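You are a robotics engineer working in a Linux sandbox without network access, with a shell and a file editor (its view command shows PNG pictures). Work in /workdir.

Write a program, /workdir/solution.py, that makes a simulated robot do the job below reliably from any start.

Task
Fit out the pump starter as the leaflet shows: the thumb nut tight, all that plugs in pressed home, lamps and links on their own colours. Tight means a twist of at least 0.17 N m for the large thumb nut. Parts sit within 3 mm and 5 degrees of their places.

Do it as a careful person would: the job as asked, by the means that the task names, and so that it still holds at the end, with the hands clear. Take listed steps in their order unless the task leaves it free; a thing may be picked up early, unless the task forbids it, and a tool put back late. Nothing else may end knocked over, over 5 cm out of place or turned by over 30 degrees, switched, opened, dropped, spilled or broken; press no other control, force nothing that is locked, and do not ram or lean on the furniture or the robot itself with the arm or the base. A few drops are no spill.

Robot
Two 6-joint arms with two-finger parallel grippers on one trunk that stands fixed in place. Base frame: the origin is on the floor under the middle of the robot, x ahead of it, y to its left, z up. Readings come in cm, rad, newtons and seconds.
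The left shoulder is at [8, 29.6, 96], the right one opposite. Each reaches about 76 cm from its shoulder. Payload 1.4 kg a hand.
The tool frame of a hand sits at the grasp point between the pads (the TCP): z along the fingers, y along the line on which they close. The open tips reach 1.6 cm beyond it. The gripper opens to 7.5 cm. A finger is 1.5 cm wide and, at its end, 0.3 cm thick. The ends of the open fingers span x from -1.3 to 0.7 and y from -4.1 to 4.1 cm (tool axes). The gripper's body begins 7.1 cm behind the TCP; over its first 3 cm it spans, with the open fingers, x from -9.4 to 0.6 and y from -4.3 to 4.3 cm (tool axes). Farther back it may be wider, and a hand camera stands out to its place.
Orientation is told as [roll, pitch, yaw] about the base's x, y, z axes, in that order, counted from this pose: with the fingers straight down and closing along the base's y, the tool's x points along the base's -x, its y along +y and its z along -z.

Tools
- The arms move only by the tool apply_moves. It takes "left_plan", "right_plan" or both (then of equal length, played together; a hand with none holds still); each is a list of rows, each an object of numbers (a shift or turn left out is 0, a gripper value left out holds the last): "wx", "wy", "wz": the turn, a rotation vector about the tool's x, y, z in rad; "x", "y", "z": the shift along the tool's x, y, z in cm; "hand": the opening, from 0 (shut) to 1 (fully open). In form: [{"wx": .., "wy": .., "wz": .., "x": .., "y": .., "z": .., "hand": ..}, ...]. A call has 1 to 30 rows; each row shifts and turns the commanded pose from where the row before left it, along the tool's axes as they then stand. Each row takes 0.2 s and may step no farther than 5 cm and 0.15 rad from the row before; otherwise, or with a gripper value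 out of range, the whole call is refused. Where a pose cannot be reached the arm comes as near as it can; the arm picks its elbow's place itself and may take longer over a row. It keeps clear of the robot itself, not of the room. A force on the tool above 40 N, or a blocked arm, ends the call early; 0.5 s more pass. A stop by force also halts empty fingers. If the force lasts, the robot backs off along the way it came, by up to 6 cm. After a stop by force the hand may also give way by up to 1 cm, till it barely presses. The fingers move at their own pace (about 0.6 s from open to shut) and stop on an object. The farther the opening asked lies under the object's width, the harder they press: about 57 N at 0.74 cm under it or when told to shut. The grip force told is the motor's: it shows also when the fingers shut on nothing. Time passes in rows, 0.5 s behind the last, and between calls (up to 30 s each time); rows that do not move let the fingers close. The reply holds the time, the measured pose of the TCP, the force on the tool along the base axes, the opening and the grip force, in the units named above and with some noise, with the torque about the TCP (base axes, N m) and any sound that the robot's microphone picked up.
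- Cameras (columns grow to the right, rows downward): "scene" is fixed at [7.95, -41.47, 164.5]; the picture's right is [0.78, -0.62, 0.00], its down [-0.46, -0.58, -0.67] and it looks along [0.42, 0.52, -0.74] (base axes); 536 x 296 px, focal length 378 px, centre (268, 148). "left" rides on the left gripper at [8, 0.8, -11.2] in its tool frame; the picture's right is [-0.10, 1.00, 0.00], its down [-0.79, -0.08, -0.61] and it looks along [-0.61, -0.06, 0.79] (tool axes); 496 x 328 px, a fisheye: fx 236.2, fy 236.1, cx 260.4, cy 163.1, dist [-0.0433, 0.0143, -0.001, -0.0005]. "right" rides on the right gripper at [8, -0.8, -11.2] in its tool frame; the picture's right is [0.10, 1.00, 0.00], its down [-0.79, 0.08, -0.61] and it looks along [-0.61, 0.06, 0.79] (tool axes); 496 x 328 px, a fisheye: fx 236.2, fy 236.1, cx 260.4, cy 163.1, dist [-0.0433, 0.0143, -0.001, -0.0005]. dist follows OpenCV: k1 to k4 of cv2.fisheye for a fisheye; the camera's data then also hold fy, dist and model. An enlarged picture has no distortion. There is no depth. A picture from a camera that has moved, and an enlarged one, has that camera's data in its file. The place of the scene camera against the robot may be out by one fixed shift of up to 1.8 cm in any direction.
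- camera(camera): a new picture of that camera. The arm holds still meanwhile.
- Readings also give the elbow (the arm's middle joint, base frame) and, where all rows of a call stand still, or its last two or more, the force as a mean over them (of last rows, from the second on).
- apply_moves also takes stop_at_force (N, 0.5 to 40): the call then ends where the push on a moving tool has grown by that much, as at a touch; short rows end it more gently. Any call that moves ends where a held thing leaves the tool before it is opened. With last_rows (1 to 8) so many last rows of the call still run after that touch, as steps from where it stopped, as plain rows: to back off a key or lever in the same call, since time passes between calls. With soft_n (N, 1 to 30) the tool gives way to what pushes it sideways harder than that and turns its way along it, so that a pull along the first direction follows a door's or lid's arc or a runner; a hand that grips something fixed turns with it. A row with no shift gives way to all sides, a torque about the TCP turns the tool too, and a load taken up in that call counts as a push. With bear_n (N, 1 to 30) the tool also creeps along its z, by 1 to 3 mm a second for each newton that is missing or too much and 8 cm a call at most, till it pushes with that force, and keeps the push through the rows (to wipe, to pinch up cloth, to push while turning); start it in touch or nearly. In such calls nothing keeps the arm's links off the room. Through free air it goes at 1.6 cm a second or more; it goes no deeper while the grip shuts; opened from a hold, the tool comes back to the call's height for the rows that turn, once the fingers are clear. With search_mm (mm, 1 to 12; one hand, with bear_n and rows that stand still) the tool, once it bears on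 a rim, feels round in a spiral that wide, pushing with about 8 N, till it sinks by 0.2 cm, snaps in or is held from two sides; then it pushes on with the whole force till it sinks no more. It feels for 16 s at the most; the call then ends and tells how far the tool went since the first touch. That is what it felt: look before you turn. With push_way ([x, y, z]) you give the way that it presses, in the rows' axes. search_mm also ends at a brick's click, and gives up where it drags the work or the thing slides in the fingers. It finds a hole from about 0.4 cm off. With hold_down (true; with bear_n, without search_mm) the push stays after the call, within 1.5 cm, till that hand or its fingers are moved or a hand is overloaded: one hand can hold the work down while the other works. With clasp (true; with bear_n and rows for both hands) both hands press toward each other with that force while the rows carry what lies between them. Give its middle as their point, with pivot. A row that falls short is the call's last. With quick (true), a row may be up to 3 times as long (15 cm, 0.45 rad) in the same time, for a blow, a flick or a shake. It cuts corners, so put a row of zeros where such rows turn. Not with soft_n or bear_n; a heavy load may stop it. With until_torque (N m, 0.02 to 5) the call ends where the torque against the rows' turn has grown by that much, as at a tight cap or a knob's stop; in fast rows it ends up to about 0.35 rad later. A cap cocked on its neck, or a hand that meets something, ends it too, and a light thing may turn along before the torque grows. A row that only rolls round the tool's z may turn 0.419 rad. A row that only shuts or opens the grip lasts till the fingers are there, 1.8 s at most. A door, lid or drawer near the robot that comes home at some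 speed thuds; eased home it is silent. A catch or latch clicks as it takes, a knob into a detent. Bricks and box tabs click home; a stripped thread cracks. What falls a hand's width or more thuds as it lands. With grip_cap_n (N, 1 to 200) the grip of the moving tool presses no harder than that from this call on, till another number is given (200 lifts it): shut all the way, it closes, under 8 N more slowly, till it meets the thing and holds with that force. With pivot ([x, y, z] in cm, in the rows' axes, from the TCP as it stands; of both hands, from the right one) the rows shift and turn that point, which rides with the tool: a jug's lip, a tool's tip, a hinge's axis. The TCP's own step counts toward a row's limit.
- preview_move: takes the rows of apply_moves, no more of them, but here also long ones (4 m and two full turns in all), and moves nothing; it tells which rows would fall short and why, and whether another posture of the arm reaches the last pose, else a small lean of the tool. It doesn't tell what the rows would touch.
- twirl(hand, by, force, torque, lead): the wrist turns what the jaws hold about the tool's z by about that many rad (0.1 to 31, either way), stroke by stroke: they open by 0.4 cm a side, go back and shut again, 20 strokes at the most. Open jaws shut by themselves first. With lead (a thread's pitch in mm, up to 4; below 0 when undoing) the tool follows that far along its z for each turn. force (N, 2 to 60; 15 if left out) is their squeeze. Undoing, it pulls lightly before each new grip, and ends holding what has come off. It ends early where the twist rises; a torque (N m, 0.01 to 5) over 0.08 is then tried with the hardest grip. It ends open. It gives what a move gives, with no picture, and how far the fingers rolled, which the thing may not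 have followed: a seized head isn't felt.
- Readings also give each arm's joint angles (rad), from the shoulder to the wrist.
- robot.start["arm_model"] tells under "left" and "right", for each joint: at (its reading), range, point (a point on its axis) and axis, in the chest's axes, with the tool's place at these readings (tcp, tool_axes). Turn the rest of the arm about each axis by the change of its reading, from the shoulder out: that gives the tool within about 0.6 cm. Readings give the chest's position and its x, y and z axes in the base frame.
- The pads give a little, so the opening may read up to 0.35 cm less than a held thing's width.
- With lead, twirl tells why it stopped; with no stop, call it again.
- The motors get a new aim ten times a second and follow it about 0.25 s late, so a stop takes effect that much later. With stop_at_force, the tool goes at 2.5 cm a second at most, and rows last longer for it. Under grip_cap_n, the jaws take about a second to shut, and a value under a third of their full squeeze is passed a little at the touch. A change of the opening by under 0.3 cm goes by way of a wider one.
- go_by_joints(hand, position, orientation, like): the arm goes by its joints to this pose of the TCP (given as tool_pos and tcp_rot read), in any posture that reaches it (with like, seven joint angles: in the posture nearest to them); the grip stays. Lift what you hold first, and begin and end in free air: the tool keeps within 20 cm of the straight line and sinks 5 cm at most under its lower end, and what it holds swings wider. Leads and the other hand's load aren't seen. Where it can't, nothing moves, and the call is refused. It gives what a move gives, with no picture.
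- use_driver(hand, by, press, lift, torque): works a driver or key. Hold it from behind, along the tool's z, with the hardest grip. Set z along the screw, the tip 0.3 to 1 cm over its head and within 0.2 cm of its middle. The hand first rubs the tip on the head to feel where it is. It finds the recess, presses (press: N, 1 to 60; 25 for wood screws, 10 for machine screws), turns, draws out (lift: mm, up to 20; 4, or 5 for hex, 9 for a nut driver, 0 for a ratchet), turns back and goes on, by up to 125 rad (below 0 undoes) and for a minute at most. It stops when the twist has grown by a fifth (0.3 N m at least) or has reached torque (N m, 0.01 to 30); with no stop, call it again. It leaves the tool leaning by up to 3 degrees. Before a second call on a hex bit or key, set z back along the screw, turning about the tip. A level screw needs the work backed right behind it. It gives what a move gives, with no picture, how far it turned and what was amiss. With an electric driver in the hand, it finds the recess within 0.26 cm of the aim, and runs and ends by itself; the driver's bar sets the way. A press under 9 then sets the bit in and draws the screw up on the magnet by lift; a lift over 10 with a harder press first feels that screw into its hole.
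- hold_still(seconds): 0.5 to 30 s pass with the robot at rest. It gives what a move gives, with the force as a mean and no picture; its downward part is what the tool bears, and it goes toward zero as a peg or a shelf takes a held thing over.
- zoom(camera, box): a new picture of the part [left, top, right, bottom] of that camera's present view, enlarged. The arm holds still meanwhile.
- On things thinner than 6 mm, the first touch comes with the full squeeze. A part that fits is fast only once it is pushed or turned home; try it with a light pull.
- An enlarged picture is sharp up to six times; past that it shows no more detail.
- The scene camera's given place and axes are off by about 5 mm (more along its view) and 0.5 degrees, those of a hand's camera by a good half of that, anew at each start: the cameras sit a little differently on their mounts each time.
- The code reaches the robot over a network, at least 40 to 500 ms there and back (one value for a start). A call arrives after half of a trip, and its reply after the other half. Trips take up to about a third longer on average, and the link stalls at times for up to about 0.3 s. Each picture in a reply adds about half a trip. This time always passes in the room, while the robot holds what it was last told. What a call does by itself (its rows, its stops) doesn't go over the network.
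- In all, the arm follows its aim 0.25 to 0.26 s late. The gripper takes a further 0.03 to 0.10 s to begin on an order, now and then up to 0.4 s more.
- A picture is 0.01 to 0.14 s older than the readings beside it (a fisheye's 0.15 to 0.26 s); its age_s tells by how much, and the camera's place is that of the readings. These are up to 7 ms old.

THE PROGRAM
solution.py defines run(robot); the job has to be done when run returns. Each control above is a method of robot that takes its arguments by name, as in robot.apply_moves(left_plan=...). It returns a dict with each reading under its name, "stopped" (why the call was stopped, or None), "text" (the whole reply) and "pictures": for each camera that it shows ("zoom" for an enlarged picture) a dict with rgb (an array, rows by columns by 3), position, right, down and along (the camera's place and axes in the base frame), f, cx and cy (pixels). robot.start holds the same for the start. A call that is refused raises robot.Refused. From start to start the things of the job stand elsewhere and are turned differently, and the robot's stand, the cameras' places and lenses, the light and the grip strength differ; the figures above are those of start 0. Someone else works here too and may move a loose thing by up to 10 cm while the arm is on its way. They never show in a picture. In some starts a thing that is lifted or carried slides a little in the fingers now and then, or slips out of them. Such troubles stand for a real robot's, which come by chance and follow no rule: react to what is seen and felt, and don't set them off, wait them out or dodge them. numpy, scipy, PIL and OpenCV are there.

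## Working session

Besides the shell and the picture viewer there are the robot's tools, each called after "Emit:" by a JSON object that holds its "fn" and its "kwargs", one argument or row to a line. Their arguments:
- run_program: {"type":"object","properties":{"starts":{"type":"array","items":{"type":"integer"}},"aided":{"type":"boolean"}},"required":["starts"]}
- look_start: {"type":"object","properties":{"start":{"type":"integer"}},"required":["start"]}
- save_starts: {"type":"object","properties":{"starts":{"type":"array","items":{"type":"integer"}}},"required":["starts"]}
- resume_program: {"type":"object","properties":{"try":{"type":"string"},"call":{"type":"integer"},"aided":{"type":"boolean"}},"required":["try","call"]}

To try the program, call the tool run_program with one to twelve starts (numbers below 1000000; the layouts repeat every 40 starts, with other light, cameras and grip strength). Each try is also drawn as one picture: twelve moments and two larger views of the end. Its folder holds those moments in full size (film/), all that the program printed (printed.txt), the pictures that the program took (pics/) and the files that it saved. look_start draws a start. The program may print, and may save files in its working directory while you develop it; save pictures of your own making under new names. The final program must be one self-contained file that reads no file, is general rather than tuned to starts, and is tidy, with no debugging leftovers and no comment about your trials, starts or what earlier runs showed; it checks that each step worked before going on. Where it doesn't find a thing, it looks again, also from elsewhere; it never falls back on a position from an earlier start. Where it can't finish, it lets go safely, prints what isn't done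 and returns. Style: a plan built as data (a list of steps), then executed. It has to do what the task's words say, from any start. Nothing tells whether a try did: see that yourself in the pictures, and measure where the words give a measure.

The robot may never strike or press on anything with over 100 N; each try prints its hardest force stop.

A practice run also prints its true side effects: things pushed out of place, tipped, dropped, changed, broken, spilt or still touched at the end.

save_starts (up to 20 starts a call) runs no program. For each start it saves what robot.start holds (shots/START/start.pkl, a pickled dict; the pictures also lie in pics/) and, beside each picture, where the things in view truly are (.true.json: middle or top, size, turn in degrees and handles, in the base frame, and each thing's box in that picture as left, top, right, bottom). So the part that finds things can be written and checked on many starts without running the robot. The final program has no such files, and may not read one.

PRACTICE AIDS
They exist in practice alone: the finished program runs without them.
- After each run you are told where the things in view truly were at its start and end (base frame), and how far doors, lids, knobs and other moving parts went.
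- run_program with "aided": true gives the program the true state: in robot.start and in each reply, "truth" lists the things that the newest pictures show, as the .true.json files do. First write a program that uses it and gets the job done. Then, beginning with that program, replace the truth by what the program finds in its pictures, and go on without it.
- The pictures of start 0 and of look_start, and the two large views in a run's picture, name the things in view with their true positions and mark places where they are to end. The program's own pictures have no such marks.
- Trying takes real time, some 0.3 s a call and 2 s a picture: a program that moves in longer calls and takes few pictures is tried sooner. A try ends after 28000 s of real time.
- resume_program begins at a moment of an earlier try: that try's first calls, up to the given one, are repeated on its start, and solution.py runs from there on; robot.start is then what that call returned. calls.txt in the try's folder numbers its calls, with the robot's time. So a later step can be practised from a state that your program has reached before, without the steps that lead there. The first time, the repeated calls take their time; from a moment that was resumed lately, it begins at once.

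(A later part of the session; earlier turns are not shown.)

View /workdir/runs/041_start438/film.png

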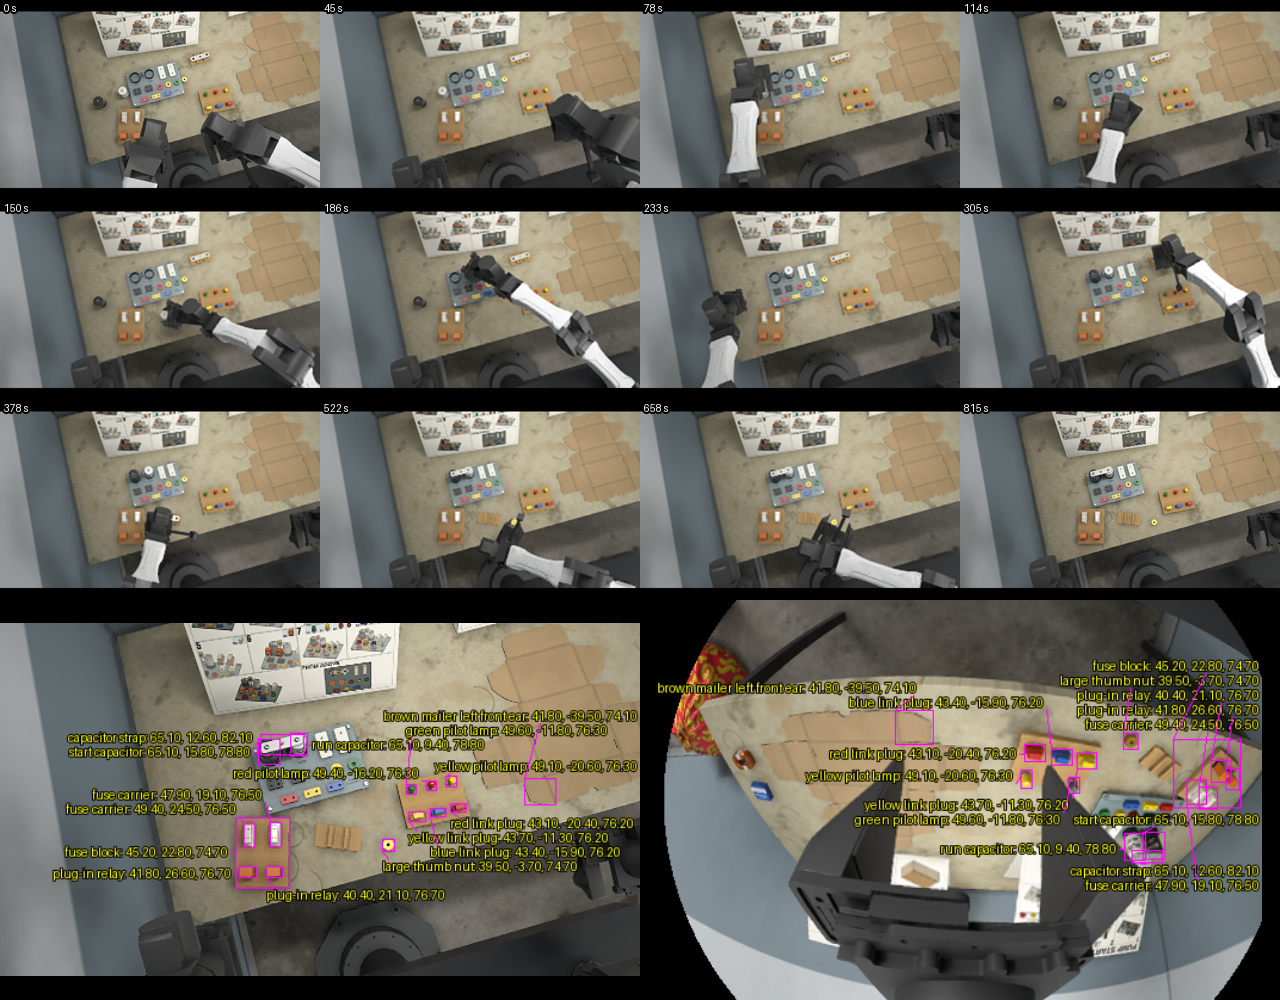

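```bash
cd /workdir && cat src/h_plan.py
```

```text
# ---------------------------------------------------------------- room to move, and ways to hold a part

def skin(body, spacing):
    """Points all over the body's solids, about `spacing` apart."""
    found = []
    for solid in body.solids:
        for corners in solid.points[ConvexHull(solid.points).simplices]:
            count = math.ceil(norm(corners - np.roll(corners, 1, 0), axis=1).max() / spacing * 2)
            low, high = np.triu_indices(count + 1)
            found.append(np.c_[low, high - low, count - high] / count @ corners)
    points = np.concatenate(found)
    return points[np.unique((points / spacing).round(), axis=0, return_index=True)[1]]


def gripper_probes():
    """Points on the gripper: x, y, z, 1, the share of the opening by which they move, and a margin."""
    fingers, bulk = (np.r_[points_of(body, np.eye(4)), skin(body, spacing)]
                     for body, spacing in ((fingers_at(0), 0.8), (PALM, 1.9)))
    edges = np.linspace(FINGER_TIP, FINGER_KINK, 6)[1:-1].reshape(-1, 3)
    fingers, bulk = np.r_[fingers, edges, edges * [1, -1, 1]], np.r_[bulk, skin(CAMERA_STALK, 1.9)]
    margins = np.clip(-0.1 * fingers[:, 2], 0, 1)
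    probes = np.r_[np.c_[fingers, np.ones(len(fingers)), np.sign(fingers[:, 1]) / 2, margins],
                   np.c_[bulk, np.tile([1, 0, 0.8], (len(bulk), 1))]]
    probes[:, 5] += 0.12 * np.maximum(-1.7 - probes[:, 0], 0)
    return probes


PROBES = gripper_probes()
LINE_OF_SIGHT = np.linspace([8, 0, -11.2, 1, 0, 0], [2.2, 0, 0.2, 1, 0, 0], 14)


def probe_places(tools, widths, probes=PROBES):
    frames = np.concatenate([tools[:, :3], tools[:, :3, 1:2] * np.reshape(widths, (-1, 1, 1))], 2)
    places = np.float32(frames).reshape(-1, 5) @ np.float32(probes[:, :5]).T
    return places.reshape(len(tools), 3, -1).transpose(0, 2, 1)


class Terrain:
    """The height of whatever stands on the table, grown sideways by several radii, and tool poses to shun."""
    RADII = (0.0, 0.2, 0.4, 0.8, 1.2, 2.0)

    def __init__(self, ground, things, shunned=()):
        self.shunned = shunned
        heights = np.array(ground, np.float32)
        for thing in things:
            for solid in thing.body.solids:
                points = carry(thing.pose, solid.points)
                slim = np.ptp(points[:, :2], axis=0).max() < 0.45 and np.ptp(points[:, 2]) > 2
                flat = (points[:, None, :2] + ring_of(0, 0, solid.bevel + 0.3 * slim, 8)).reshape(-1, 2)
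                outline = cv2.convexHull(((flat - GRID_ORIGIN)[:, ::-1] * 16 / CELL).astype(np.int32))
                patch = cv2.fillConvexPoly(np.zeros(GRID_SHAPE, np.uint8), outline, 1, shift=4)
                heights[patch > 0] = np.maximum(heights[patch > 0], points[:, 2].max() + solid.bevel)
        self.layers = np.dstack([cv2.dilate(heights, disc(radius)) for radius in self.RADII])

    def clearance(self, tools, widths, probes=PROBES):
        """For each tool pose, how far the probes stay from everything; below zero where they cut in."""
        gaps, widths = [], np.broadcast_to(widths, len(tools))
        for first in range(0, len(tools), 500):
            points = probe_places(tools[first:first + 500], widths[first:first + 500], probes)
            above = points[..., 2:] - self.layers[cells_of(points)]
            aside = np.hypot(np.maximum(above[..., 1:], 0), np.float32(self.RADII[1:]) - CELL / 2)
            aside[above[..., 1:] >= above[..., :-1]] = np.inf
            gaps.append((np.minimum(above[..., 0], aside.min(-1)) - probes[:, 5]).min(1))
        return np.concatenate(gaps)


Grasps = namedtuple("Grasps", "tools widths costs")


def spare_pinches(part):
    """Ways to hold a part that lies awkwardly: across any of its larger solids, in the middle or toward an end."""
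    for solid, across in itertools.product(part.body.solids, [1] if part.is_round else [0, 1]):
        size = np.ptp(solid.points, axis=0) + 2 * solid.bevel
        along = 2 if part.is_round or size[2] > size[1 - across] else 1 - across
        for share in (-0.35, 0, 0.35) if 1 < size[across] < 5.5 else ():
            centre = solid.centre + share * size * np.eye(3)[along]
            yield Pinch(centre, np.eye(3)[across], size[across], (0.2, 0.55), 2 + 3 * abs(share))


@functools.cache
def grasps_of(part, spare=False):
    """All tool poses in the part's frame at which only the pads touch it."""
    found = []
    for pinch in [*part.pinches, *spare_pinches(part)] if spare else part.pinches:
        for axis in [pinch.axis] if part.is_round else [pinch.axis, -pinch.axis]:
            down = unit(axis * axis[2] - UP)
            for angle in np.arange(-180, 180, 5) * DEG:
                rotation = np.c_[np.cross(axis, down), axis, down] @ turn([0, angle, 0])
                found += [(pose(rotation, pinch.centre - rotation[:, 2] * (FINGER_END - depth)), pinch.width,
                           pinch.cost + 0.6 * (max(pinch.depths) - depth)) for depth in pinch.depths]
    tools, widths, costs = map(np.array, zip(*found))
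    free = np.ones((3, len(tools)), bool)
    for row, sink in zip(free, (0, 0.12, 0.3)):
        for chunk in np.array_split(np.arange(len(tools)), len(tools) // 50):
            points = probe_places(raised(tools[chunk], -sink), widths[chunk] + 0.1 + sink)
            gaps = np.min([solid.gap(points) for solid in part.body.solids], 0)
            row[chunk] = (gaps > 0.3 * PROBES[:, 5] - 0.03).all(1)
    usable = free[0] & free[1]
    return Grasps(tools[usable], widths[usable], (costs + 0.5 * ~free[2])[usable])


def present_grasp(part):
    return Grasps(inv(part.local)[None], np.array([part.holder.width]), np.zeros(1))


def same_posture(part, one, other):
    """Tells whether the part has the same side up at both poses."""
    return abs(one[2, 2] - other[2, 2]) < 0.3 if part.is_round else one[2, :3] @ other[2, :3] > 0.9


def is_square(part, frame):
    """Tells whether the part stands on an end or lies on a side at this pose, rather than aslant."""
    x, y, z = np.abs(frame[2, :3])
    return max(z, math.hypot(x, y) if part.is_round else max(x, y)) > 0.97


@functools.cache
def resting_poses(part, tilt):
    """The ways in which the part lies on a level plane and bears this tilt, its middle above the origin."""
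    points = np.concatenate([(solid.points[:, None] + solid.bevel * np.r_[np.eye(3), -np.eye(3)]).reshape(-1, 3)
                             for solid in part.body.solids])
    sizes = [ConvexHull(solid.points).volume for solid in part.body.solids]
    middle = np.average([solid.centre for solid in part.body.solids], 0, sizes)
    planes, found = ConvexHull(points).equations, []
    for plane in sorted(planes, key=lambda plane: -(plane[:3] @ middle + plane[3])):
        normal, height = plane[:3], -(plane[:3] @ middle + plane[3])
        rotation = Rotation.align_vectors([-UP], [normal])[0].as_matrix()
        if any(same_posture(part, rotation, other) for other in found):
            continue
        lying = (points - middle) @ rotation.T
        tipped = turn(ring_of(0, 0, tilt, 12) @ np.eye(2, 3))[:, 2] @ lying.T
        if (-tipped.min(1) > height - 0.01).all():
            found.append(pose(rotation, height * UP - rotation @ middle))
    return found


def lying_poses(part, tilt, headings):
    """The resting poses, turned to so many headings where that makes a difference."""
    return [spin @ rest for rest in resting_poses(part, tilt)
            for spin in yaws(1 if part.is_round and abs(rest[2, 2]) > 0.99 else headings)]


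def strain(hand, tools, margin=0.0):
    """How awkward each true tool pose is for the arm; inf beyond its reach, less a margin from 0 to 1."""
    reach, spare = hand.arm.slack(hand.errors.reads(tools, 2))
    cost = 6 * np.exp(-np.maximum(reach, 0) / 1.3) + 5 * np.maximum(1.4 - reach, 0)
    cost += 2 * np.exp(-8 * np.maximum(spare, 0))
    return np.where((reach > Arm.LEAST_REACH + 0.3 * margin) & (spare > 0.02 + 0.05 * margin), cost, np.inf)


def within_reach(hand, tool):
    """The tool pose, drawn back toward the shoulder as far as an easy reach demands."""
    for pull in np.arange(0, 8, 0.5):
        drawn = upright(*(pull * unit(hand.arm.base[:2] - tool[:2, 3]))) @ tool
        if strain(hand, drawn[None], 1)[0] < 1.2:
            return drawn
    return tool


def stance_costs(hand, terrain, tools, openings, lift, margin):
    """The cost of working at each tool pose, with each of its openings, coming down from `lift` above it."""
    tilts = np.arccos(np.clip(-tools[:, 2, 2], -1, 1))
    costs = np.where(tilts < 75 * DEG, (tilts / (60 * DEG)) ** 2, np.inf)
    for height in (0, lift):
        alive = np.isfinite(costs)
        if alive.any():
            costs[alive] += strain(hand, raised(tools[alive], height), margin) / 2
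    gaps, least = np.where(np.isfinite(costs), np.inf, -1), 0.15 * margin - 0.1
    for widths in openings:
        alive = gaps > least
        if alive.any():
            gaps[alive] = np.minimum(gaps[alive], terrain.clearance(tools[alive], widths[alive]))
    costs += np.where(gaps > least, 4 * np.maximum(0.8 - gaps, 0) ** 2, np.inf)
    alive = np.isfinite(costs)
    if alive.any():
        costs[alive] += np.clip(0.3 - 0.5 * terrain.clearance(tools[alive], 0, LINE_OF_SIGHT), 0, 1)
    for shunned in terrain.shunned:
        turned = np.sum((tools[:, :3, :3] - shunned[:3, :3]) ** 2, (1, 2)) / 2
        costs += 3 * np.exp(-turned / (20 * DEG) ** 2) * (norm(tools[:, :3, 3] - shunned[:3, 3], axis=1) < 4)
    return costs


Stop = namedtuple("Stop", "place lift onward is_goal sweep", defaults=[0.0, 0.0, False, 1])


def swept(costs, length):
    """With a row of costs for each spin: the cost of turning from there clockwise through so many of them."""
    passed = np.array([np.roll(costs, k, 0) for k in range(length)])
    return (passed.mean(0) + passed.max(0)) / 2


def best_stances(hand, terrain, stop, turns, grasps, margin, wanted=True):
    """For each wanted grasp of a part at this stop: the cost of the best stance, and which spin gives it."""
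    angles, wider, costs = np.transpose(turns)
    level_enough = wider[:, None] * (np.abs(grasps.tools[:, 2, 1]) + (abs(stop.place[2, 2]) < 0.9)) < 0.08
    spin, grasp = np.nonzero(level_enough & wanted)
    costs = np.where(level_enough & wanted, costs[:, None], np.inf)
    if len(spin):
        tools = stop.place @ np.array([upright(0, 0, 0, angle) for angle in angles])[spin] @ grasps.tools[grasp]
        shares = np.linspace(1, 0, 4 if wider.any() else 2)
        openings = [grasps.widths[grasp] + share * (1.0 + wider[spin]) for share in shares]
        costs[spin, grasp] += stance_costs(hand, terrain, tools, openings, stop.lift + 2, margin)
    costs = swept(costs, stop.sweep) + stop.onward
    return costs.min(0), costs.argmin(0)


Stroke = namedtuple("Stroke", "cost hand grasp places")


def best_stroke(hand, terrain, seat, grasps):
    """The easiest way to turn a round part clockwise in its seat, by a quarter turn if there is room for that."""
    places = seat @ np.array(yaws(36))
    tools = (places[:, None] @ grasps.tools).reshape(-1, 4, 4)
    costs = stance_costs(hand, terrain, tools, [np.tile(grasps.widths + 1.8, 36)], 2.0, 1.0)
    costs = costs.reshape(36, -1) + grasps.costs
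    strokes = []
    for length in (10, 7, 4):
        total = swept(costs, length) + 0.5 * (10 - length)
        first, best = np.unravel_index(total.argmin(), total.shape)
        strokes.append(Stroke(total.min(), hand, grasps.tools[best], places[first - np.arange(length)]))
    return min(strokes, key=lambda stroke: stroke.cost)


Slide = namedtuple("Slide", "cost hand tool shift")


def fingertip_poses(hand, spot):
    """Tool poses, leaned and rolled in many ways, at which an edge of the shut fingers' ends rests on the spot."""
    heading = math.atan2(spot[1] - hand.arm.base[1], spot[0] - hand.arm.base[0])
    for yaw, pitch, roll in itertools.product((-20, 0, 20), range(20, 75, 5), (-90, 0, 90)):
        rotation = tool_rotation(heading + yaw * DEG, pitch * DEG) @ turn([0, 0, roll * DEG])
        corners = np.r_[FINGER_TIP, np.multiply(FINGER_TIP, [1, -1, 1])] @ rotation.T
        yield pose(rotation, spot - corners[corners[:, 2] < corners[:, 2].min() + 0.02].mean(0))


def best_slide(hand, before, beside, spots, lag, shift):
    """The easiest way to press on a part, by `lag` behind one of the spots, and shift it over the table.

    The terrain `before` has the part in it, the one `beside` has not.
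    """
    tools = upright(*-lag * unit(shift)) @ np.array([tool for spot in spots for tool in fingertip_poses(hand, spot)])
    shut = [np.zeros(len(tools))]
    costs = np.max([stance_costs(hand, beside, upright(*share * shift) @ tools, shut, 1, 0.3)
                    for share in (0, 0.5, 1)], 0)
    costs += stance_costs(hand, before, raised(tools, 0.7), shut, 1, 0.3)
    return Slide(costs.min(), hand, tools[costs.argmin()], shift)


Move = namedtuple("Move", "cost hand stance swivel width opening")


class Route:
    """Finds the grasps that take a part to one of its goals, if need be by way of places where it is taken anew."""
    EASY, REGRASP, MOST_CHANGES = 4.0, 1.5, 3

    def __init__(self, part, hands, terrain, goals, stopovers=(), spare=False):
        self.part, self.hands, self.terrain, self.stopovers = part, list(hands), terrain, stopovers
        self.grasps, self.stops = grasps_of(part, spare), goals
        self.margin, self.changes = 0.1 if spare else 1.0, 0

    def stances(self, stop, turns, wanted):
        """Costs and spins, with a row for each hand and a column for each grasp."""
        wanted = np.broadcast_to(wanted, (len(self.hands), len(self.grasps.costs)))
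        found = [best_stances(hand, self.terrain, stop, turns, self.grasps, self.margin, row)
                 for hand, row in zip(self.hands, wanted)]
        return [np.array(field) for field in zip(*found)]

    def onward(self, wanted=True):
        return self.grasps.costs + np.min([self.stances(stop, self.part.set_down, wanted)[0] for stop in self.stops], 0)

    def cost_from(self, frame, onward):
        """The least cost of taking the part from this pose, given each hand's and grasp's onward cost."""
        return (self.stances(Stop(frame, 1.0), self.part.take_up, np.isfinite(onward))[0] + onward).min()

    def deepen(self):
        """Allows for one more change of grasp; tells whether it did."""
        if self.changes == self.MOST_CHANGES or not self.stopovers:
            return False
        onward = self.onward()
        stops = [stop._replace(onward=stop.onward + self.REGRASP + self.cost_from(stop.place, onward))
                 for stop in self.stopovers]
        self.stops = [stop for stop in self.stops if stop.is_goal] + [stop for stop in stops if stop.onward < np.inf]
        self.changes += 1
        return True

    def first_move(self, first, turns, dead_end=np.inf):
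        """The best of the first stances toward the stops known so far, or toward none at the cost of a dead end."""
        total = first + np.minimum(self.onward(np.isfinite(first)), self.grasps.costs + dead_end)
        side, best = np.unravel_index(total.argmin(), total.shape)
        spin, width = self.part.take_up[turns[side, best]], self.grasps.widths[best]
        swivel, opening = upright(0, 0, 0, spin.angle), width + 1.0 + spin.wider
        return Move(total.min(), self.hands[side], swivel @ self.grasps.tools[best], swivel, width, opening)

    def taking(self):
        """How to take the part: with room to spare if that can be had, else in any way that gets it out."""
        for self.margin, spare in ((1.0, False), (0.2, False), (0.1, True)):
            self.grasps, self.changes = grasps_of(self.part, spare), 0
            first, turns = self.stances(Stop(self.part.pose, 1.0), self.part.take_up, True)
            move = self.first_move(first, turns)
            while first.min() < np.inf and move.cost >= (np.inf if self.changes else self.EASY) and self.deepen():
                move = self.first_move(first, turns)
            if move.cost < np.inf:
                return move
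        if first.min() == np.inf or not self.part.astray:
            raise Trouble("no grasp leads to its place")
        return self.first_move(first, turns, 100)

    def best_stop(self, stops):
        """The best of these stops for the part as it sits in the fingers, and its pose there; None if none will do."""
        part = self.part
        found = [best_stances(part.holder, self.terrain, stop, part.set_down, present_grasp(part), 0) for stop in stops]
        stop, ((cost,), (spin,)) = min(zip(stops, found), key=lambda entry: entry[1][0][0])
        LOG("placing", stop.is_goal, cost, len(stops))  # DEV
        return (stop, stop.place @ upright(0, 0, 0, part.set_down[spin].angle)) if cost < np.inf else None

    def placing(self):
        """Where to put the held part: on toward its goal if possible, else anywhere safe."""
        found = self.best_stop(self.stops)
        while not found and self.deepen():
            found = self.best_stop(self.stops)
        return found or self.parking()

    def parking(self):
        """A safe place for the held part; that is best where it came from, unless it has pins to find their holes."""
        found = self.best_stop([Stop(self.part.last_rest, 0.0, 10 if self.part.is_plug else -5), *self.stopovers])
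        if not found:
            raise Trouble("there is no place for it as it sits in the fingers")
        return found


def find_path(hand, terrain, target, probes, keep_level):
    """Tool poses to pass through on the way to the target, clear of everything and within reach."""
    def detour(frame, lift, pull):
        return upright(*(pull * unit(hand.arm.base[:2] - frame[:2, 3])), lift) @ frame

    start, best = hand.pose, (np.inf, None)
    halfway = (start[:3, 3] + target[:3, 3]) / 2 - hand.arm.base
    heading = math.atan2(halfway[1], halfway[0])
    home = upright(*hand.arm.base[:2], 0, heading) @ pose(tool_rotation(0, 25 * DEG), (40, 0, hand.arm.base[2]))
    routes = [[target]]
    for lift, pull in itertools.product((2, 5, 9, 13), (0, 2, 5, 10)):
        highest = max(start[2, 3], target[2, 3])
        for rises in ((lift, lift), (lift - 2 + highest - start[2, 3], lift - 2 + highest - target[2, 3])):
            out, back = detour(start, rises[0], pull), detour(target, rises[1], pull)
            routes += [[out, back, target]] + [[out, home, back, target]] * (pull in (0, 5) and not keep_level)
    wanted = np.minimum(terrain.clearance(np.array([start, target]), hand.width, probes) - 0.2, 2.0)
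    for route in routes:
        tools = np.array([step for pair in zip([start, *route], route) for step in between(*pair, 1.5, 0.12)])
        way = np.cumsum(norm(np.diff(np.r_[start[None], tools][:, :3, 3], axis=0), axis=1))
        cost = 0.02 * way[-1] + 0.005 * len(tools) + 0.1 * len(route)
        if cost < best[0]:
            cost += np.minimum(strain(hand, tools), np.where(way < 5, 10, 1000)).mean() / 2
        if cost < best[0]:
            room = np.minimum(2.0, np.minimum(wanted[0] + 0.25 * way, wanted[1] + 0.25 * (way[-1] - way)))
            cost += 3 * np.maximum(room - terrain.clearance(tools, hand.width, probes), 0).max()
        if cost < best[0]:
            best = cost, route
    LOG("path", hand.side, len(best[1]), round(best[0], 2))  # DEV
    return best[1]
```

```bash
cd /workdir && cat src/i_job.py | head -440
```

```text
# ---------------------------------------------------------------- handling the parts

LOOKOUT_HEIGHT, LOOKOUT_PITCH = 12.0, 22 * DEG
GIVE = 0.045
ATTEMPTS, LOOK_AFRESH = 12, (5, 9)
NUT_OPENING, LIGHT_GRIP, FIRST_STROKE, MOST_STROKES = 4.2, 20, 9, 45
FREE_TWIST, SAFE_TWIST = 0.1, 0.25
SLIDING_FORCE, SLIDING_DRAG = 4, 0.5
NEAR_MISSES = [(0, 0), (-0.17, 0), (0.17, 0), (0, 0), (-0.1, 0.13), (0.1, -0.13), (-0.32, 0), (0.32, 0),
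               (-0.1, -0.13), (0.1, 0.13)]


def top_of(thing):
    return points_of(thing.body, thing.pose)[:, 2].max()


def grip_doubt(part, shift, angle):
    """The covariance of a held part that may have slid by so much between the pads."""
    return doubt_about(inv(part.local), shift * np.array([1, 0.2, 1]), angle * np.array([0.1, 1, 0.1]))


class Fitter(Bench):
    """Takes the parts from where they lie to where they belong."""

    def __init__(self, robot):
        super().__init__(robot)
        self.unfound = frozenset()
        self.mishaps = (Trouble, robot.Refused, ValueError, cv2.error)

    def travel(self, hand, target):
        """Takes the hand to a pose by a free way, with the other one parked."""
        for other in self.hands.values():
            if other is not hand and not other.parked:
                self.park(other)
        self.go(hand, target)

    def go(self, hand, target):
        held = self.riders(hand)
        loads = [carry(part.local, skin(self.assembly(part), 0.8)) for part in held]
        probes = np.concatenate([PROBES] + [np.c_[load, np.tile([1, 0, 0], (len(load), 1))] for load in loads])
        if hand.follow(find_path(hand, self.terrain(), target, probes, any(map(self.riders, held)))):
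            raise Trouble("the hand was stopped on its way")

    def park(self, hand):
        self.go(hand, pose(tool_rotation(0, 12 * DEG), hand.arm.base + [21, 0, 5]))
        hand.parked = True

    def survey(self, part=None, least=0):
        """Visits lookouts, at least so many, until this part and whatever has newly gone missing are found."""
        for count, (side, x, y, yaw) in enumerate(LOOKOUTS):
            if count >= least and set(self.missing()) <= self.unfound and (part is None or part.pose is not None):
                return
            hand = self.hands[side]
            self.travel(hand, pose(tool_rotation(yaw * DEG, LOOKOUT_PITCH), (x, y, hand.arm.base[2] + LOOKOUT_HEIGHT)))
            if hand.mount is hand.told_mount:
                hand.find_mount()
            self.take_stock(hand)
        self.unfound = frozenset(self.missing())
        if self.board.pose is None:
            raise Trouble("the board is nowhere to be seen")
        if part is not None and part.pose is None:
            self.lose(part)
            raise Trouble("it is nowhere to be seen")

    def bare_places(self, part, rests, count):
        """For each way of resting, the best few poses on the table before the board that have room for the part."""
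        middle = carry(self.board.pose, (-12, 0, 0))
        grid = np.stack(np.meshgrid(np.arange(-9, 5, 1.0), np.arange(-24, 25, 1.0), [0]), -1).reshape(-1, 3) + middle
        bare = (self.terrain(part).layers[..., 0] < self.level + 0.1) & (self.table_area() > 0)
        room, places = cv2.distanceTransform(bare.astype(np.uint8), cv2.DIST_L2, 3) * CELL, []
        for rest in rests:
            rooms, spots = room[cells_of(grid[:, None] + carry(rest, skin(part.body, 1.5)))].min(1), []
            for index in np.argsort(0.15 * norm(grid - middle, axis=1) - np.minimum(rooms, 5)):
                if len(spots) < count and rooms[index] > 1 and all(norm(grid[index] - spot) > 5 for spot in spots):
                    spots.append(grid[index])
            places += [upright(*spot) @ rest for spot in spots]
        return places

    def stopovers(self, part):
        """Stops at which the part may be left for a moment: squarely on bare table, or across two empty sockets."""
        def risk(place):
            return 0 if any(same_posture(part, place, rest) for rest in resting_poses(part, STEADY)) else 3

        if part.is_base:
            return []
        square = [rest for rest in lying_poses(part, SHAKY if part.is_plug else STEADY, 8) if is_square(part, rest)]
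        places = self.bare_places(part, square, 1 if is_long(part) else 3)
        empty = [other.seat[:3, 3] for other in self.things.values()
                 if is_long(part) and isinstance(other, Part) and other.is_plug and not other.home]
        places += [self.board.pose @ upright(*(a + b) / 2, math.atan2(a[0] - b[0], b[1] - a[1]))
                   for a, b in itertools.permutations(empty, 2) if b[1] > a[1] and norm(a - b) < 5.5]
        return [Stop(place, 0.0, risk(place)) for place in places]

    def route(self, part, goals=None):
        """The planner of the part's way to one of the goals, or else to its seat."""
        goals = goals or [Stop(self.board.pose @ part.seat, part.travel, 0.0, True)]
        return Route(part, self.hands.values(), self.terrain(part), goals, self.stopovers(part))

    def measure(self, hand, picture, part, shift, angle):
        """Fits a part that lies about where it did; returns the quality, the pose, and whether it has been upset."""
        room, others = pose(part.pose[:3, :3].T), self.surroundings(hand, part)
        doubt, wider = doubt_about(room, shift, angle), [(doubt_about(room, 0.55, 12 * DEG), 0.7, 0.15)]
        fit, upset = fit_warily(picture, part.body, inv(hand.camera) @ part.pose, doubt, wider, others)
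        LOG("measure", part.name, round(fit.quality, 2), fit.count, upset, difference(part.pose, hand.camera @ fit.pose))  # DEV
        SHOW([picture], part.body, fit, others, part.name)  # DEV
        seen = hand.camera @ fit.pose
        return fit.quality, seen if upset else levelled(seen, raised(part.pose, seen[2, 3] - part.pose[2, 3])), upset

    def locate(self, hand, picture, part):
        """Measures a part that rests on another thing; tells whether it is there, or gives None if it may be hidden."""
        if not self.prominence(hand, picture, part):
            return None
        quality, seen, upset = self.measure(hand, picture, part, [0.3, 0.3, 0.1], np.array([1, 1, 5]) * DEG)
        if quality > GOOD_FIT:
            part.local = inv(part.holder.pose) @ (seen if upset else levelled(seen, part.pose))
        return bool(quality > GOOD_FIT)

    def pinpoint(self, hand, part):
        """Measures the part from close above, together with what it lies on."""
        picture = hand.look_round(part, 4.0)
        found = self.track(hand, picture, part.holder or part)
        located = self.locate(hand, picture, part) if part.holder else None
        if not (found if located is None else located):
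            raise Trouble("it is not where it was")

    def holds(self, part):
        return abs(part.holder.width - part.held_width) < 0.5

    def feel_grip(self, part):
        if not self.holds(part):
            raise Trouble("it has slipped from its hold")

    def inspect_grip(self, part, picture=None):
        """Measures how the part sits between the fingers, closely if need be; tells by how much it has slid.

        The fingers shade the part and mirror in it, so its tints do not count here.
        """
        self.feel_grip(part)
        hand, before, body = part.holder, part.local, self.assembly(part)
        guess, others = inv(hand.mount) @ before, self.surroundings(hand, part)
        doubt, fit, slid = part.doubt + grip_doubt(part, 0.02, 0.3 * DEG), None, False
        if picture:
            picture.least_tint = 0
            fit = fit_surely(picture, body, guess, doubt, others, FINE)
        if not fit or fit.quality < 0.72:
            picture = hand.look_round(part, 0.8)
            picture.least_tint = 0
            down = np.r_[before[:3, :3].T @ (hand.pose[2, :3] * [1, 0, 1]), 0, 0, 0]
            sagged = 0.6 ** 2 * np.outer(down, down) + grip_doubt(part, 0.06, 2 * DEG)
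            wider = [(sagged, 0.88, 0.1), (sagged + grip_doubt(part, 0.35, 14 * DEG), 0.62, 0.17)]
            fit, slid = fit_warily(picture, body, guess, doubt, wider, others, FINE)
            part.unclear = fit.quality < 0.65
        LOG("grip", part.name, round(fit.quality, 2), fit.count, slid, difference(before, hand.mount @ fit.pose))  # DEV
        SHOW([picture], body, fit, others, "grip")  # DEV
        if fit.quality > 0.45:
            part.local = hand.mount @ fit.pose
            part.doubt = fit.doubt + slid * grip_doubt(part, 0.1, 2 * DEG)
        change = difference(before, part.local)
        return norm(change[:3]) + 2 * norm(change[3:])

    def sight(self, part, closely=False):
        """Measures the held part against what lies under it; tells by how much it has slid in the fingers."""
        self.feel_grip(part)
        hand, base = part.holder, self.nearest_base(part, part.pose)
        picture = hand.look_round(part, 5.5)
        if not self.track(hand, picture, base):
            self.track(hand, hand.look_round(base, 0), base, 1.5)
        return self.inspect_grip(part, None if closely else picture)

    def examine(self, hand, view, part):
        """Looks at the part and all that is round it from this pose; returns the picture."""
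        self.travel(hand, view)
        hand.open_to(FULL_OPENING)
        picture = hand.look_round(part, 11.0)
        self.review(hand, picture)
        if part.pose is None:
            return picture
        if not self.recheck(hand, part) if part.astray else part.holder and self.locate(hand, picture, part) is False:
            self.lose(part)
            self.search_astray(hand, picture, part)
        return picture

    def visit(self, part):
        """Takes a good look at a strayed part, and at whether it has knocked others over."""
        middle, hands = ball_of(part.body, part.pose, 0)[0], list(self.hands.values())
        views = np.array([backed(pose(tool_rotation(yaw * DEG, pitch * DEG), middle), away)
                          for yaw in range(-60, 61, 20) for pitch in (5, 20, 35, 50) for away in (8, 11)])
        costs = np.array([stance_costs(hand, self.terrain(), views, [np.full(len(views), FULL_OPENING + 2)], 1, 1)
                          for hand in hands])
        if costs.min() < np.inf:
            side, best = np.unravel_index(costs.argmin(), costs.shape)
            picture = self.examine(hands[side], views[best], part)
            for other in self.known(part):
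                loose = other.holder and not other.home and norm(other.pose[:2, 3] - middle[:2]) < 9
                if loose and self.locate(hands[side], picture, other) is False:
                    self.lose(other)
            self.survey(part)

    def approach(self, part, goals):
        """Brings a hand over the part, planning anew until the plan agrees with what the hand sees there."""
        route = move = planned = None
        for count in range(6):
            self.survey(part)
            if count < 2 or not near(part.pose, planned, 1.0, 8 * DEG):
                route, planned = self.route(part, goals), part.pose
                move = route.taking()
                LOG("taking", part.name, move.cost, move.hand.side, len(route.stops), route.margin, six_of(part.pose @ move.stance))  # DEV
            hand, tool = move.hand, part.pose @ move.stance
            view = within_reach(hand, raised(tool, top_of(part) + 5.5 - tool[2, 3]))
            if count and near(hand.pose, view, 3.5, 25 * DEG):
                return route, move
            self.examine(hand, view, part)
        raise Trouble("it does not stay in one place")

    def take(self, part, move):
        hand = move.hand

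        def stance(height):
            return backed(part.pose @ move.stance, height)

        if part.origin is None:
            part.origin = part.pose
        hand.open_to(min(move.opening + 0.25, FULL_OPENING))
        hover = max(top_of(part) + 2.2 - stance(0)[2, 3], 1.2)
        hand.settle(stance(hover), 0.3, 0.7, 2 * DEG)
        self.pinpoint(hand, part)
        hand.settle(stance(hover), 0.25, 0.7, 2 * DEG)
        hand.move(stance(0.9), 0.7)
        hand.settle(stance(0.5), 0.25, 0.5, 2 * DEG)
        self.pinpoint(hand, part)
        hand.settle(stance(0), 0.1, 0.1, 1 * DEG)
        LOG("settled", difference(stance(0), hand.pose))  # DEV
        if not near(hand.pose, stance(0), 0.45, 5 * DEG):
            raise Trouble("the fingers do not get round it")
        start = hand.pose
        hand.open_to(0)
        LOG("closed", hand.width, move.width, hand.reply[hand.side + "_grip_force"], difference(start, hand.pose))  # DEV
        if hand.width < 0.25:
            part.empty_grips.append(part.pose)
        if abs(hand.width - move.width + 0.1) > 0.5:
            raise Trouble("the fingers did not close on it")
        part.last_rest, part.lost_at, part.held_width, part.snapped = part.pose, None, hand.width, False
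        part.holder, part.local = hand, inv(start) @ part.last_rest @ move.swivel
        loose = 3 if is_long(part) else 1
        part.doubt = doubt_about(inv(part.local), 0.08 * loose, 0.7 * DEG * loose)
        if part.astray:
            part.doubt += grip_doubt(part, 0.25, 5 * DEG)
        hand.swing(0.15, 0.01)
        for _ in range(2):
            if hand.pose[2, 3] < start[2, 3] + 1.5:
                hand.move(raised(start, 3.0), 0.4)
        LOG("lifted", difference(start, hand.pose))  # DEV
        if hand.pose[2, 3] < start[2, 3] + 0.5 and self.holds(part):
            hand.move(start)
            self.release(part, part.last_rest)
            raise Trouble("it does not come away")
        self.inspect_grip(part)

    def bring(self, part, choose):
        """Carries the held part to just above the stop chosen for it; returns that stop and the part's pose there.

        It chooses anew if the part has slid on the way, or the arm proves more strained there than was thought.
        """
        hand = part.holder
        for _ in range(3):
            stop, place = choose()
            tool = raised(place, stop.lift + 2) @ inv(part.local)
            bearable = strain(hand, tool[None])[0] + 1
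            self.travel(hand, tool)
            if self.sight(part) < 0.3 and strain(hand, tool[None])[0] < bearable:
                break
        return stop, place

    def lower(self, part, place, height):
        """Lines the part up over its place and lowers it to this height; returns the aim's lead in free air."""
        hand = part.holder

        def entry(above):
            return upright(*(-above * hand.shoulder_way())) @ raised(place, height) @ inv(part.local)

        hand.settle(entry(0.6), 0.15, 0.25, 1.5 * DEG)
        self.sight(part, True)
        hand.settle(entry(0.3), 0.07, 0.15, 0.8 * DEG)
        LOG("lined up", difference(entry(0.3), hand.pose))  # DEV
        error = difference(entry(0.3), hand.pose)
        if norm(error[:2]) > 0.6 or error[2] > 0.8 or norm(error[3:]) > 5 * DEG:
            raise Trouble("the arm cannot line it up")
        lead = difference(hand.read, hand.aim)
        hand.swing(place[2, 3] + height - 0.12 - part.pose[2, 3], 0.007)
        LOG("lowered", difference(place, part.pose))  # DEV
        return lead

    def press(self, part, place, lead, force):
        """Presses the part down along the line to its place; returns how far aside and how high it still is."""
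        self.feel_grip(part)
        hand = part.holder
        base = offset_by(hand.reading_for(raised(place, part.pose[2, 3] - place[2, 3]) @ inv(part.local)), lead)
        hand.bear(base, (hand.read @ part.local)[:3, 3], -force * UP)
        LOG("press", force, difference(place, part.pose), hand.force, hand.reply[hand.side + "_torque"])  # DEV
        error = difference(place, part.pose)
        return norm(error[:2]), error[2]

    def release(self, part, frame):
        """Lets go of the part, which then lies at this pose, and lifts the hand clear of it."""
        hand = part.holder
        hand.open_to(hand.width + 1.2)
        self.lodge(part, frame)
        start = hand.pose
        hand.swing(0.15, 0.01)
        hand.move(backed(start, 1.3), 0.6)
        hand.move(backed(start, max(top_of(part) + 3.5 - start[2, 3], 2.0)), 0.6)

    def lay(self, part, place):
        """Sets the held part down at this pose, and looks how it has come to lie."""
        hand, lead = part.holder, self.lower(part, place, 0.05)
        self.press(part, place, lead, 2)
        hand.ease(lead)
        self.release(part, levelled(part.pose, place))
        if not self.recheck(hand, part):
            raise Trouble("it does not lie where it was left")

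    def push(self, part, place, lead, forces, deep_enough):
        """Presses the part ever harder while it finds its way in, till it snaps home or sticks; then eases off."""
        hand = part.holder
        snaps = hand.snaps
        for force in forces:
            aside, height = self.press(part, place, lead, force)
            blocked = height > part.travel - 0.35 and (aside > 0.45 or force > 7 and height > part.travel - 0.15)
            if blocked or aside > 0.9 or height + GIVE * force < deep_enough - 0.35 or hand.snaps > snaps:
                break
        hand.ease(lead)
        part.snapped = hand.snaps > snaps

    def regrip(self, part, frame):
        """Lets the part stand free at this pose for a moment, so that it straightens, and holds it again."""
        hand = part.holder
        hand.open_to(hand.width + 0.8)
        hand.rest()
        hand.open_to(0)
        part.local = inv(hand.pose) @ frame
        part.doubt = doubt_about(inv(part.local), 0.15, 1.5 * DEG)

    def insert(self, part, place, forces, deep_enough):
        """Sets the held part into its seat; returns the aim's lead.

        After a miss it tries beside the place, mostly along the line of sight, where the camera judges worst.
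        """
        hand = part.holder
        sight = unit((hand.camera - place)[:3, 3] * [1, 1, 0])
        for count, (along, across) in enumerate(NEAR_MISSES):
            aim = pose(place=along * sight + across * np.cross(UP, sight)) @ place
            lead = self.lower(part, aim, part.travel - 0.05)
            self.push(part, aim, lead, forces, deep_enough)
            self.sight(part)
            error = difference(place, part.pose)
            LOG("at", error, part.snapped)  # DEV
            inside = error[2] < deep_enough and norm(error[:2]) < 0.9
            if inside and part.is_plug and not part.snapped:
                self.regrip(part, raised(place, 0.2))
                self.push(part, place, lead, forces, deep_enough)
                LOG("regripped", part.snapped)  # DEV
            if part.snapped if part.is_plug else inside:
                return lead
            part.doubt = part.doubt + grip_doubt(part, 0.1, 2 * DEG)
            hand.swing(0.2, 0.01)
            hand.move(raised(hand.pose, max(part.travel + 0.6 - error[2], 0.2)), 0.4)
            if count >= 3 and part.unclear:
                break
        raise Trouble("it does not go into its place")

    def deliver(self, part, goals=None):
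        """Takes the part, by way of stopovers if need be, to just above a goal or its seat; returns its pose there."""
        for _ in range(6):
            if is_carried(part):
                route = self.route(part, goals)
            else:
                route, move = self.approach(part, goals)
                self.take(part, move)
                CHECK(self, "held")  # DEV
            stop, place = self.bring(part, route.placing)
            if stop.is_goal:
                return place
            self.lay(part, place)
            CHECK(self, "laid")  # DEV
        raise Trouble("no grasp leads to its place")

    def relocate(self, part, places, cost_of):
        """Sets the part down at the one of these poses for which the move and the given cost are least."""
        if not places:
            raise Trouble("the table has no room for it")
        place = self.deliver(part, [Stop(place, 0.0, cost_of(place), True) for place in places])
        self.lay(part, place)
        if not near(part.pose, place, 1.2, math.pi if part.is_round else 12 * DEG):
            raise Trouble("it does not stand where it should")

    def plan_slide(self, part, shifts, cost_of):
        """Of the shifts for which the table is free, the one with the least cost, and how to make it.

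        The rest is pressed between its ribs; other parts are pressed behind their middle, lest they tip.
        """
        before, beside, outline = self.terrain(), self.terrain(part, *self.riders(part)), skin(part.body, 0.5)
        top = np.r_[ball_of(part.body, part.pose, 0)[0][:2], top_of(part)]
        spots, lag = (carry(part.pose, BETWEEN_RIBS), 0.0) if part.is_base else ([top], 0.5)
        slides = [Slide(np.inf, None, None, None)]
        for shift, hand in itertools.product(shifts, self.hands.values()):
            way = carry(part.pose, outline)[:, :2] + np.linspace(0.3, 1, 8)[:, None, None] * shift
            crowded = beside.layers[cells_of(way)].max((0, 1)) > carry(part.pose, outline)[:, 2].min() + 0.4
            if not crowded[0]:
                slide = best_slide(hand, before, beside, spots, lag, shift)
                further = 0.7 * crowded.sum() + cost_of(upright(*shift) @ part.pose)
                slides.append(slide._replace(cost=slide.cost + further))
        return min(slides, key=lambda slide: slide.cost)

    def slide(self, part, shifts, cost_of):
        """Draws a low part over the table under the shut fingertips, if they can get at it."""
        cost, hand, tool, shift = self.plan_slide(part, shifts, cost_of)
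        if cost == np.inf:
            return
        LOG("slide", part.name, cost, hand.side, shift, six_of(tool), tool[:3, 2])  # DEV
        stance = inv(part.pose) @ tool
        self.travel(hand, within_reach(hand, raised(backed(tool, 2.5), 2.5)))
        hand.open_to(0, LIGHT_GRIP)
        for back, leeway in ((2.5, 0.5), (0.8, 0.2), (0.0, 0.08)):
            self.pinpoint(hand, part)
            hover = upright(*-0.3 * hand.shoulder_way()) @ backed(part.pose @ stance, back)
            hand.settle(hover, leeway, 0.2, 1.5 * DEG)
        lead, tool = difference(hand.read, hand.aim), part.pose @ stance
        LOG("hover", difference(tool, hand.pose))  # DEV
        hand.swing(tool[2, 3] - 0.15 - hand.pose[2, 3], 0.007)
        for count, step in enumerate([tool] * 3 + between(tool, upright(*shift) @ tool, 0.5, 1), 1):
            press, drag = np.clip([count / 3, count / 3 - 1], 0, 1)
            if hand.pose[2, 3] > tool[2, 3] - 0.8:
                hand.wring([step], lead, SLIDING_FORCE * np.r_[drag * SLIDING_DRAG * unit(shift), -press])
            LOG("slid", difference(tool, hand.pose), hand.force)  # DEV
        part.origin = part.pose if part.origin is None else part.origin
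        self.lodge(part, upright(*0.85 * (hand.pose - tool)[:2, 3]) @ part.pose)
        hand.ease(lead)
        hand.rise(3.0)
        hand.open_to(FULL_OPENING)
        picture = hand.look_round(part, 8.0)
```

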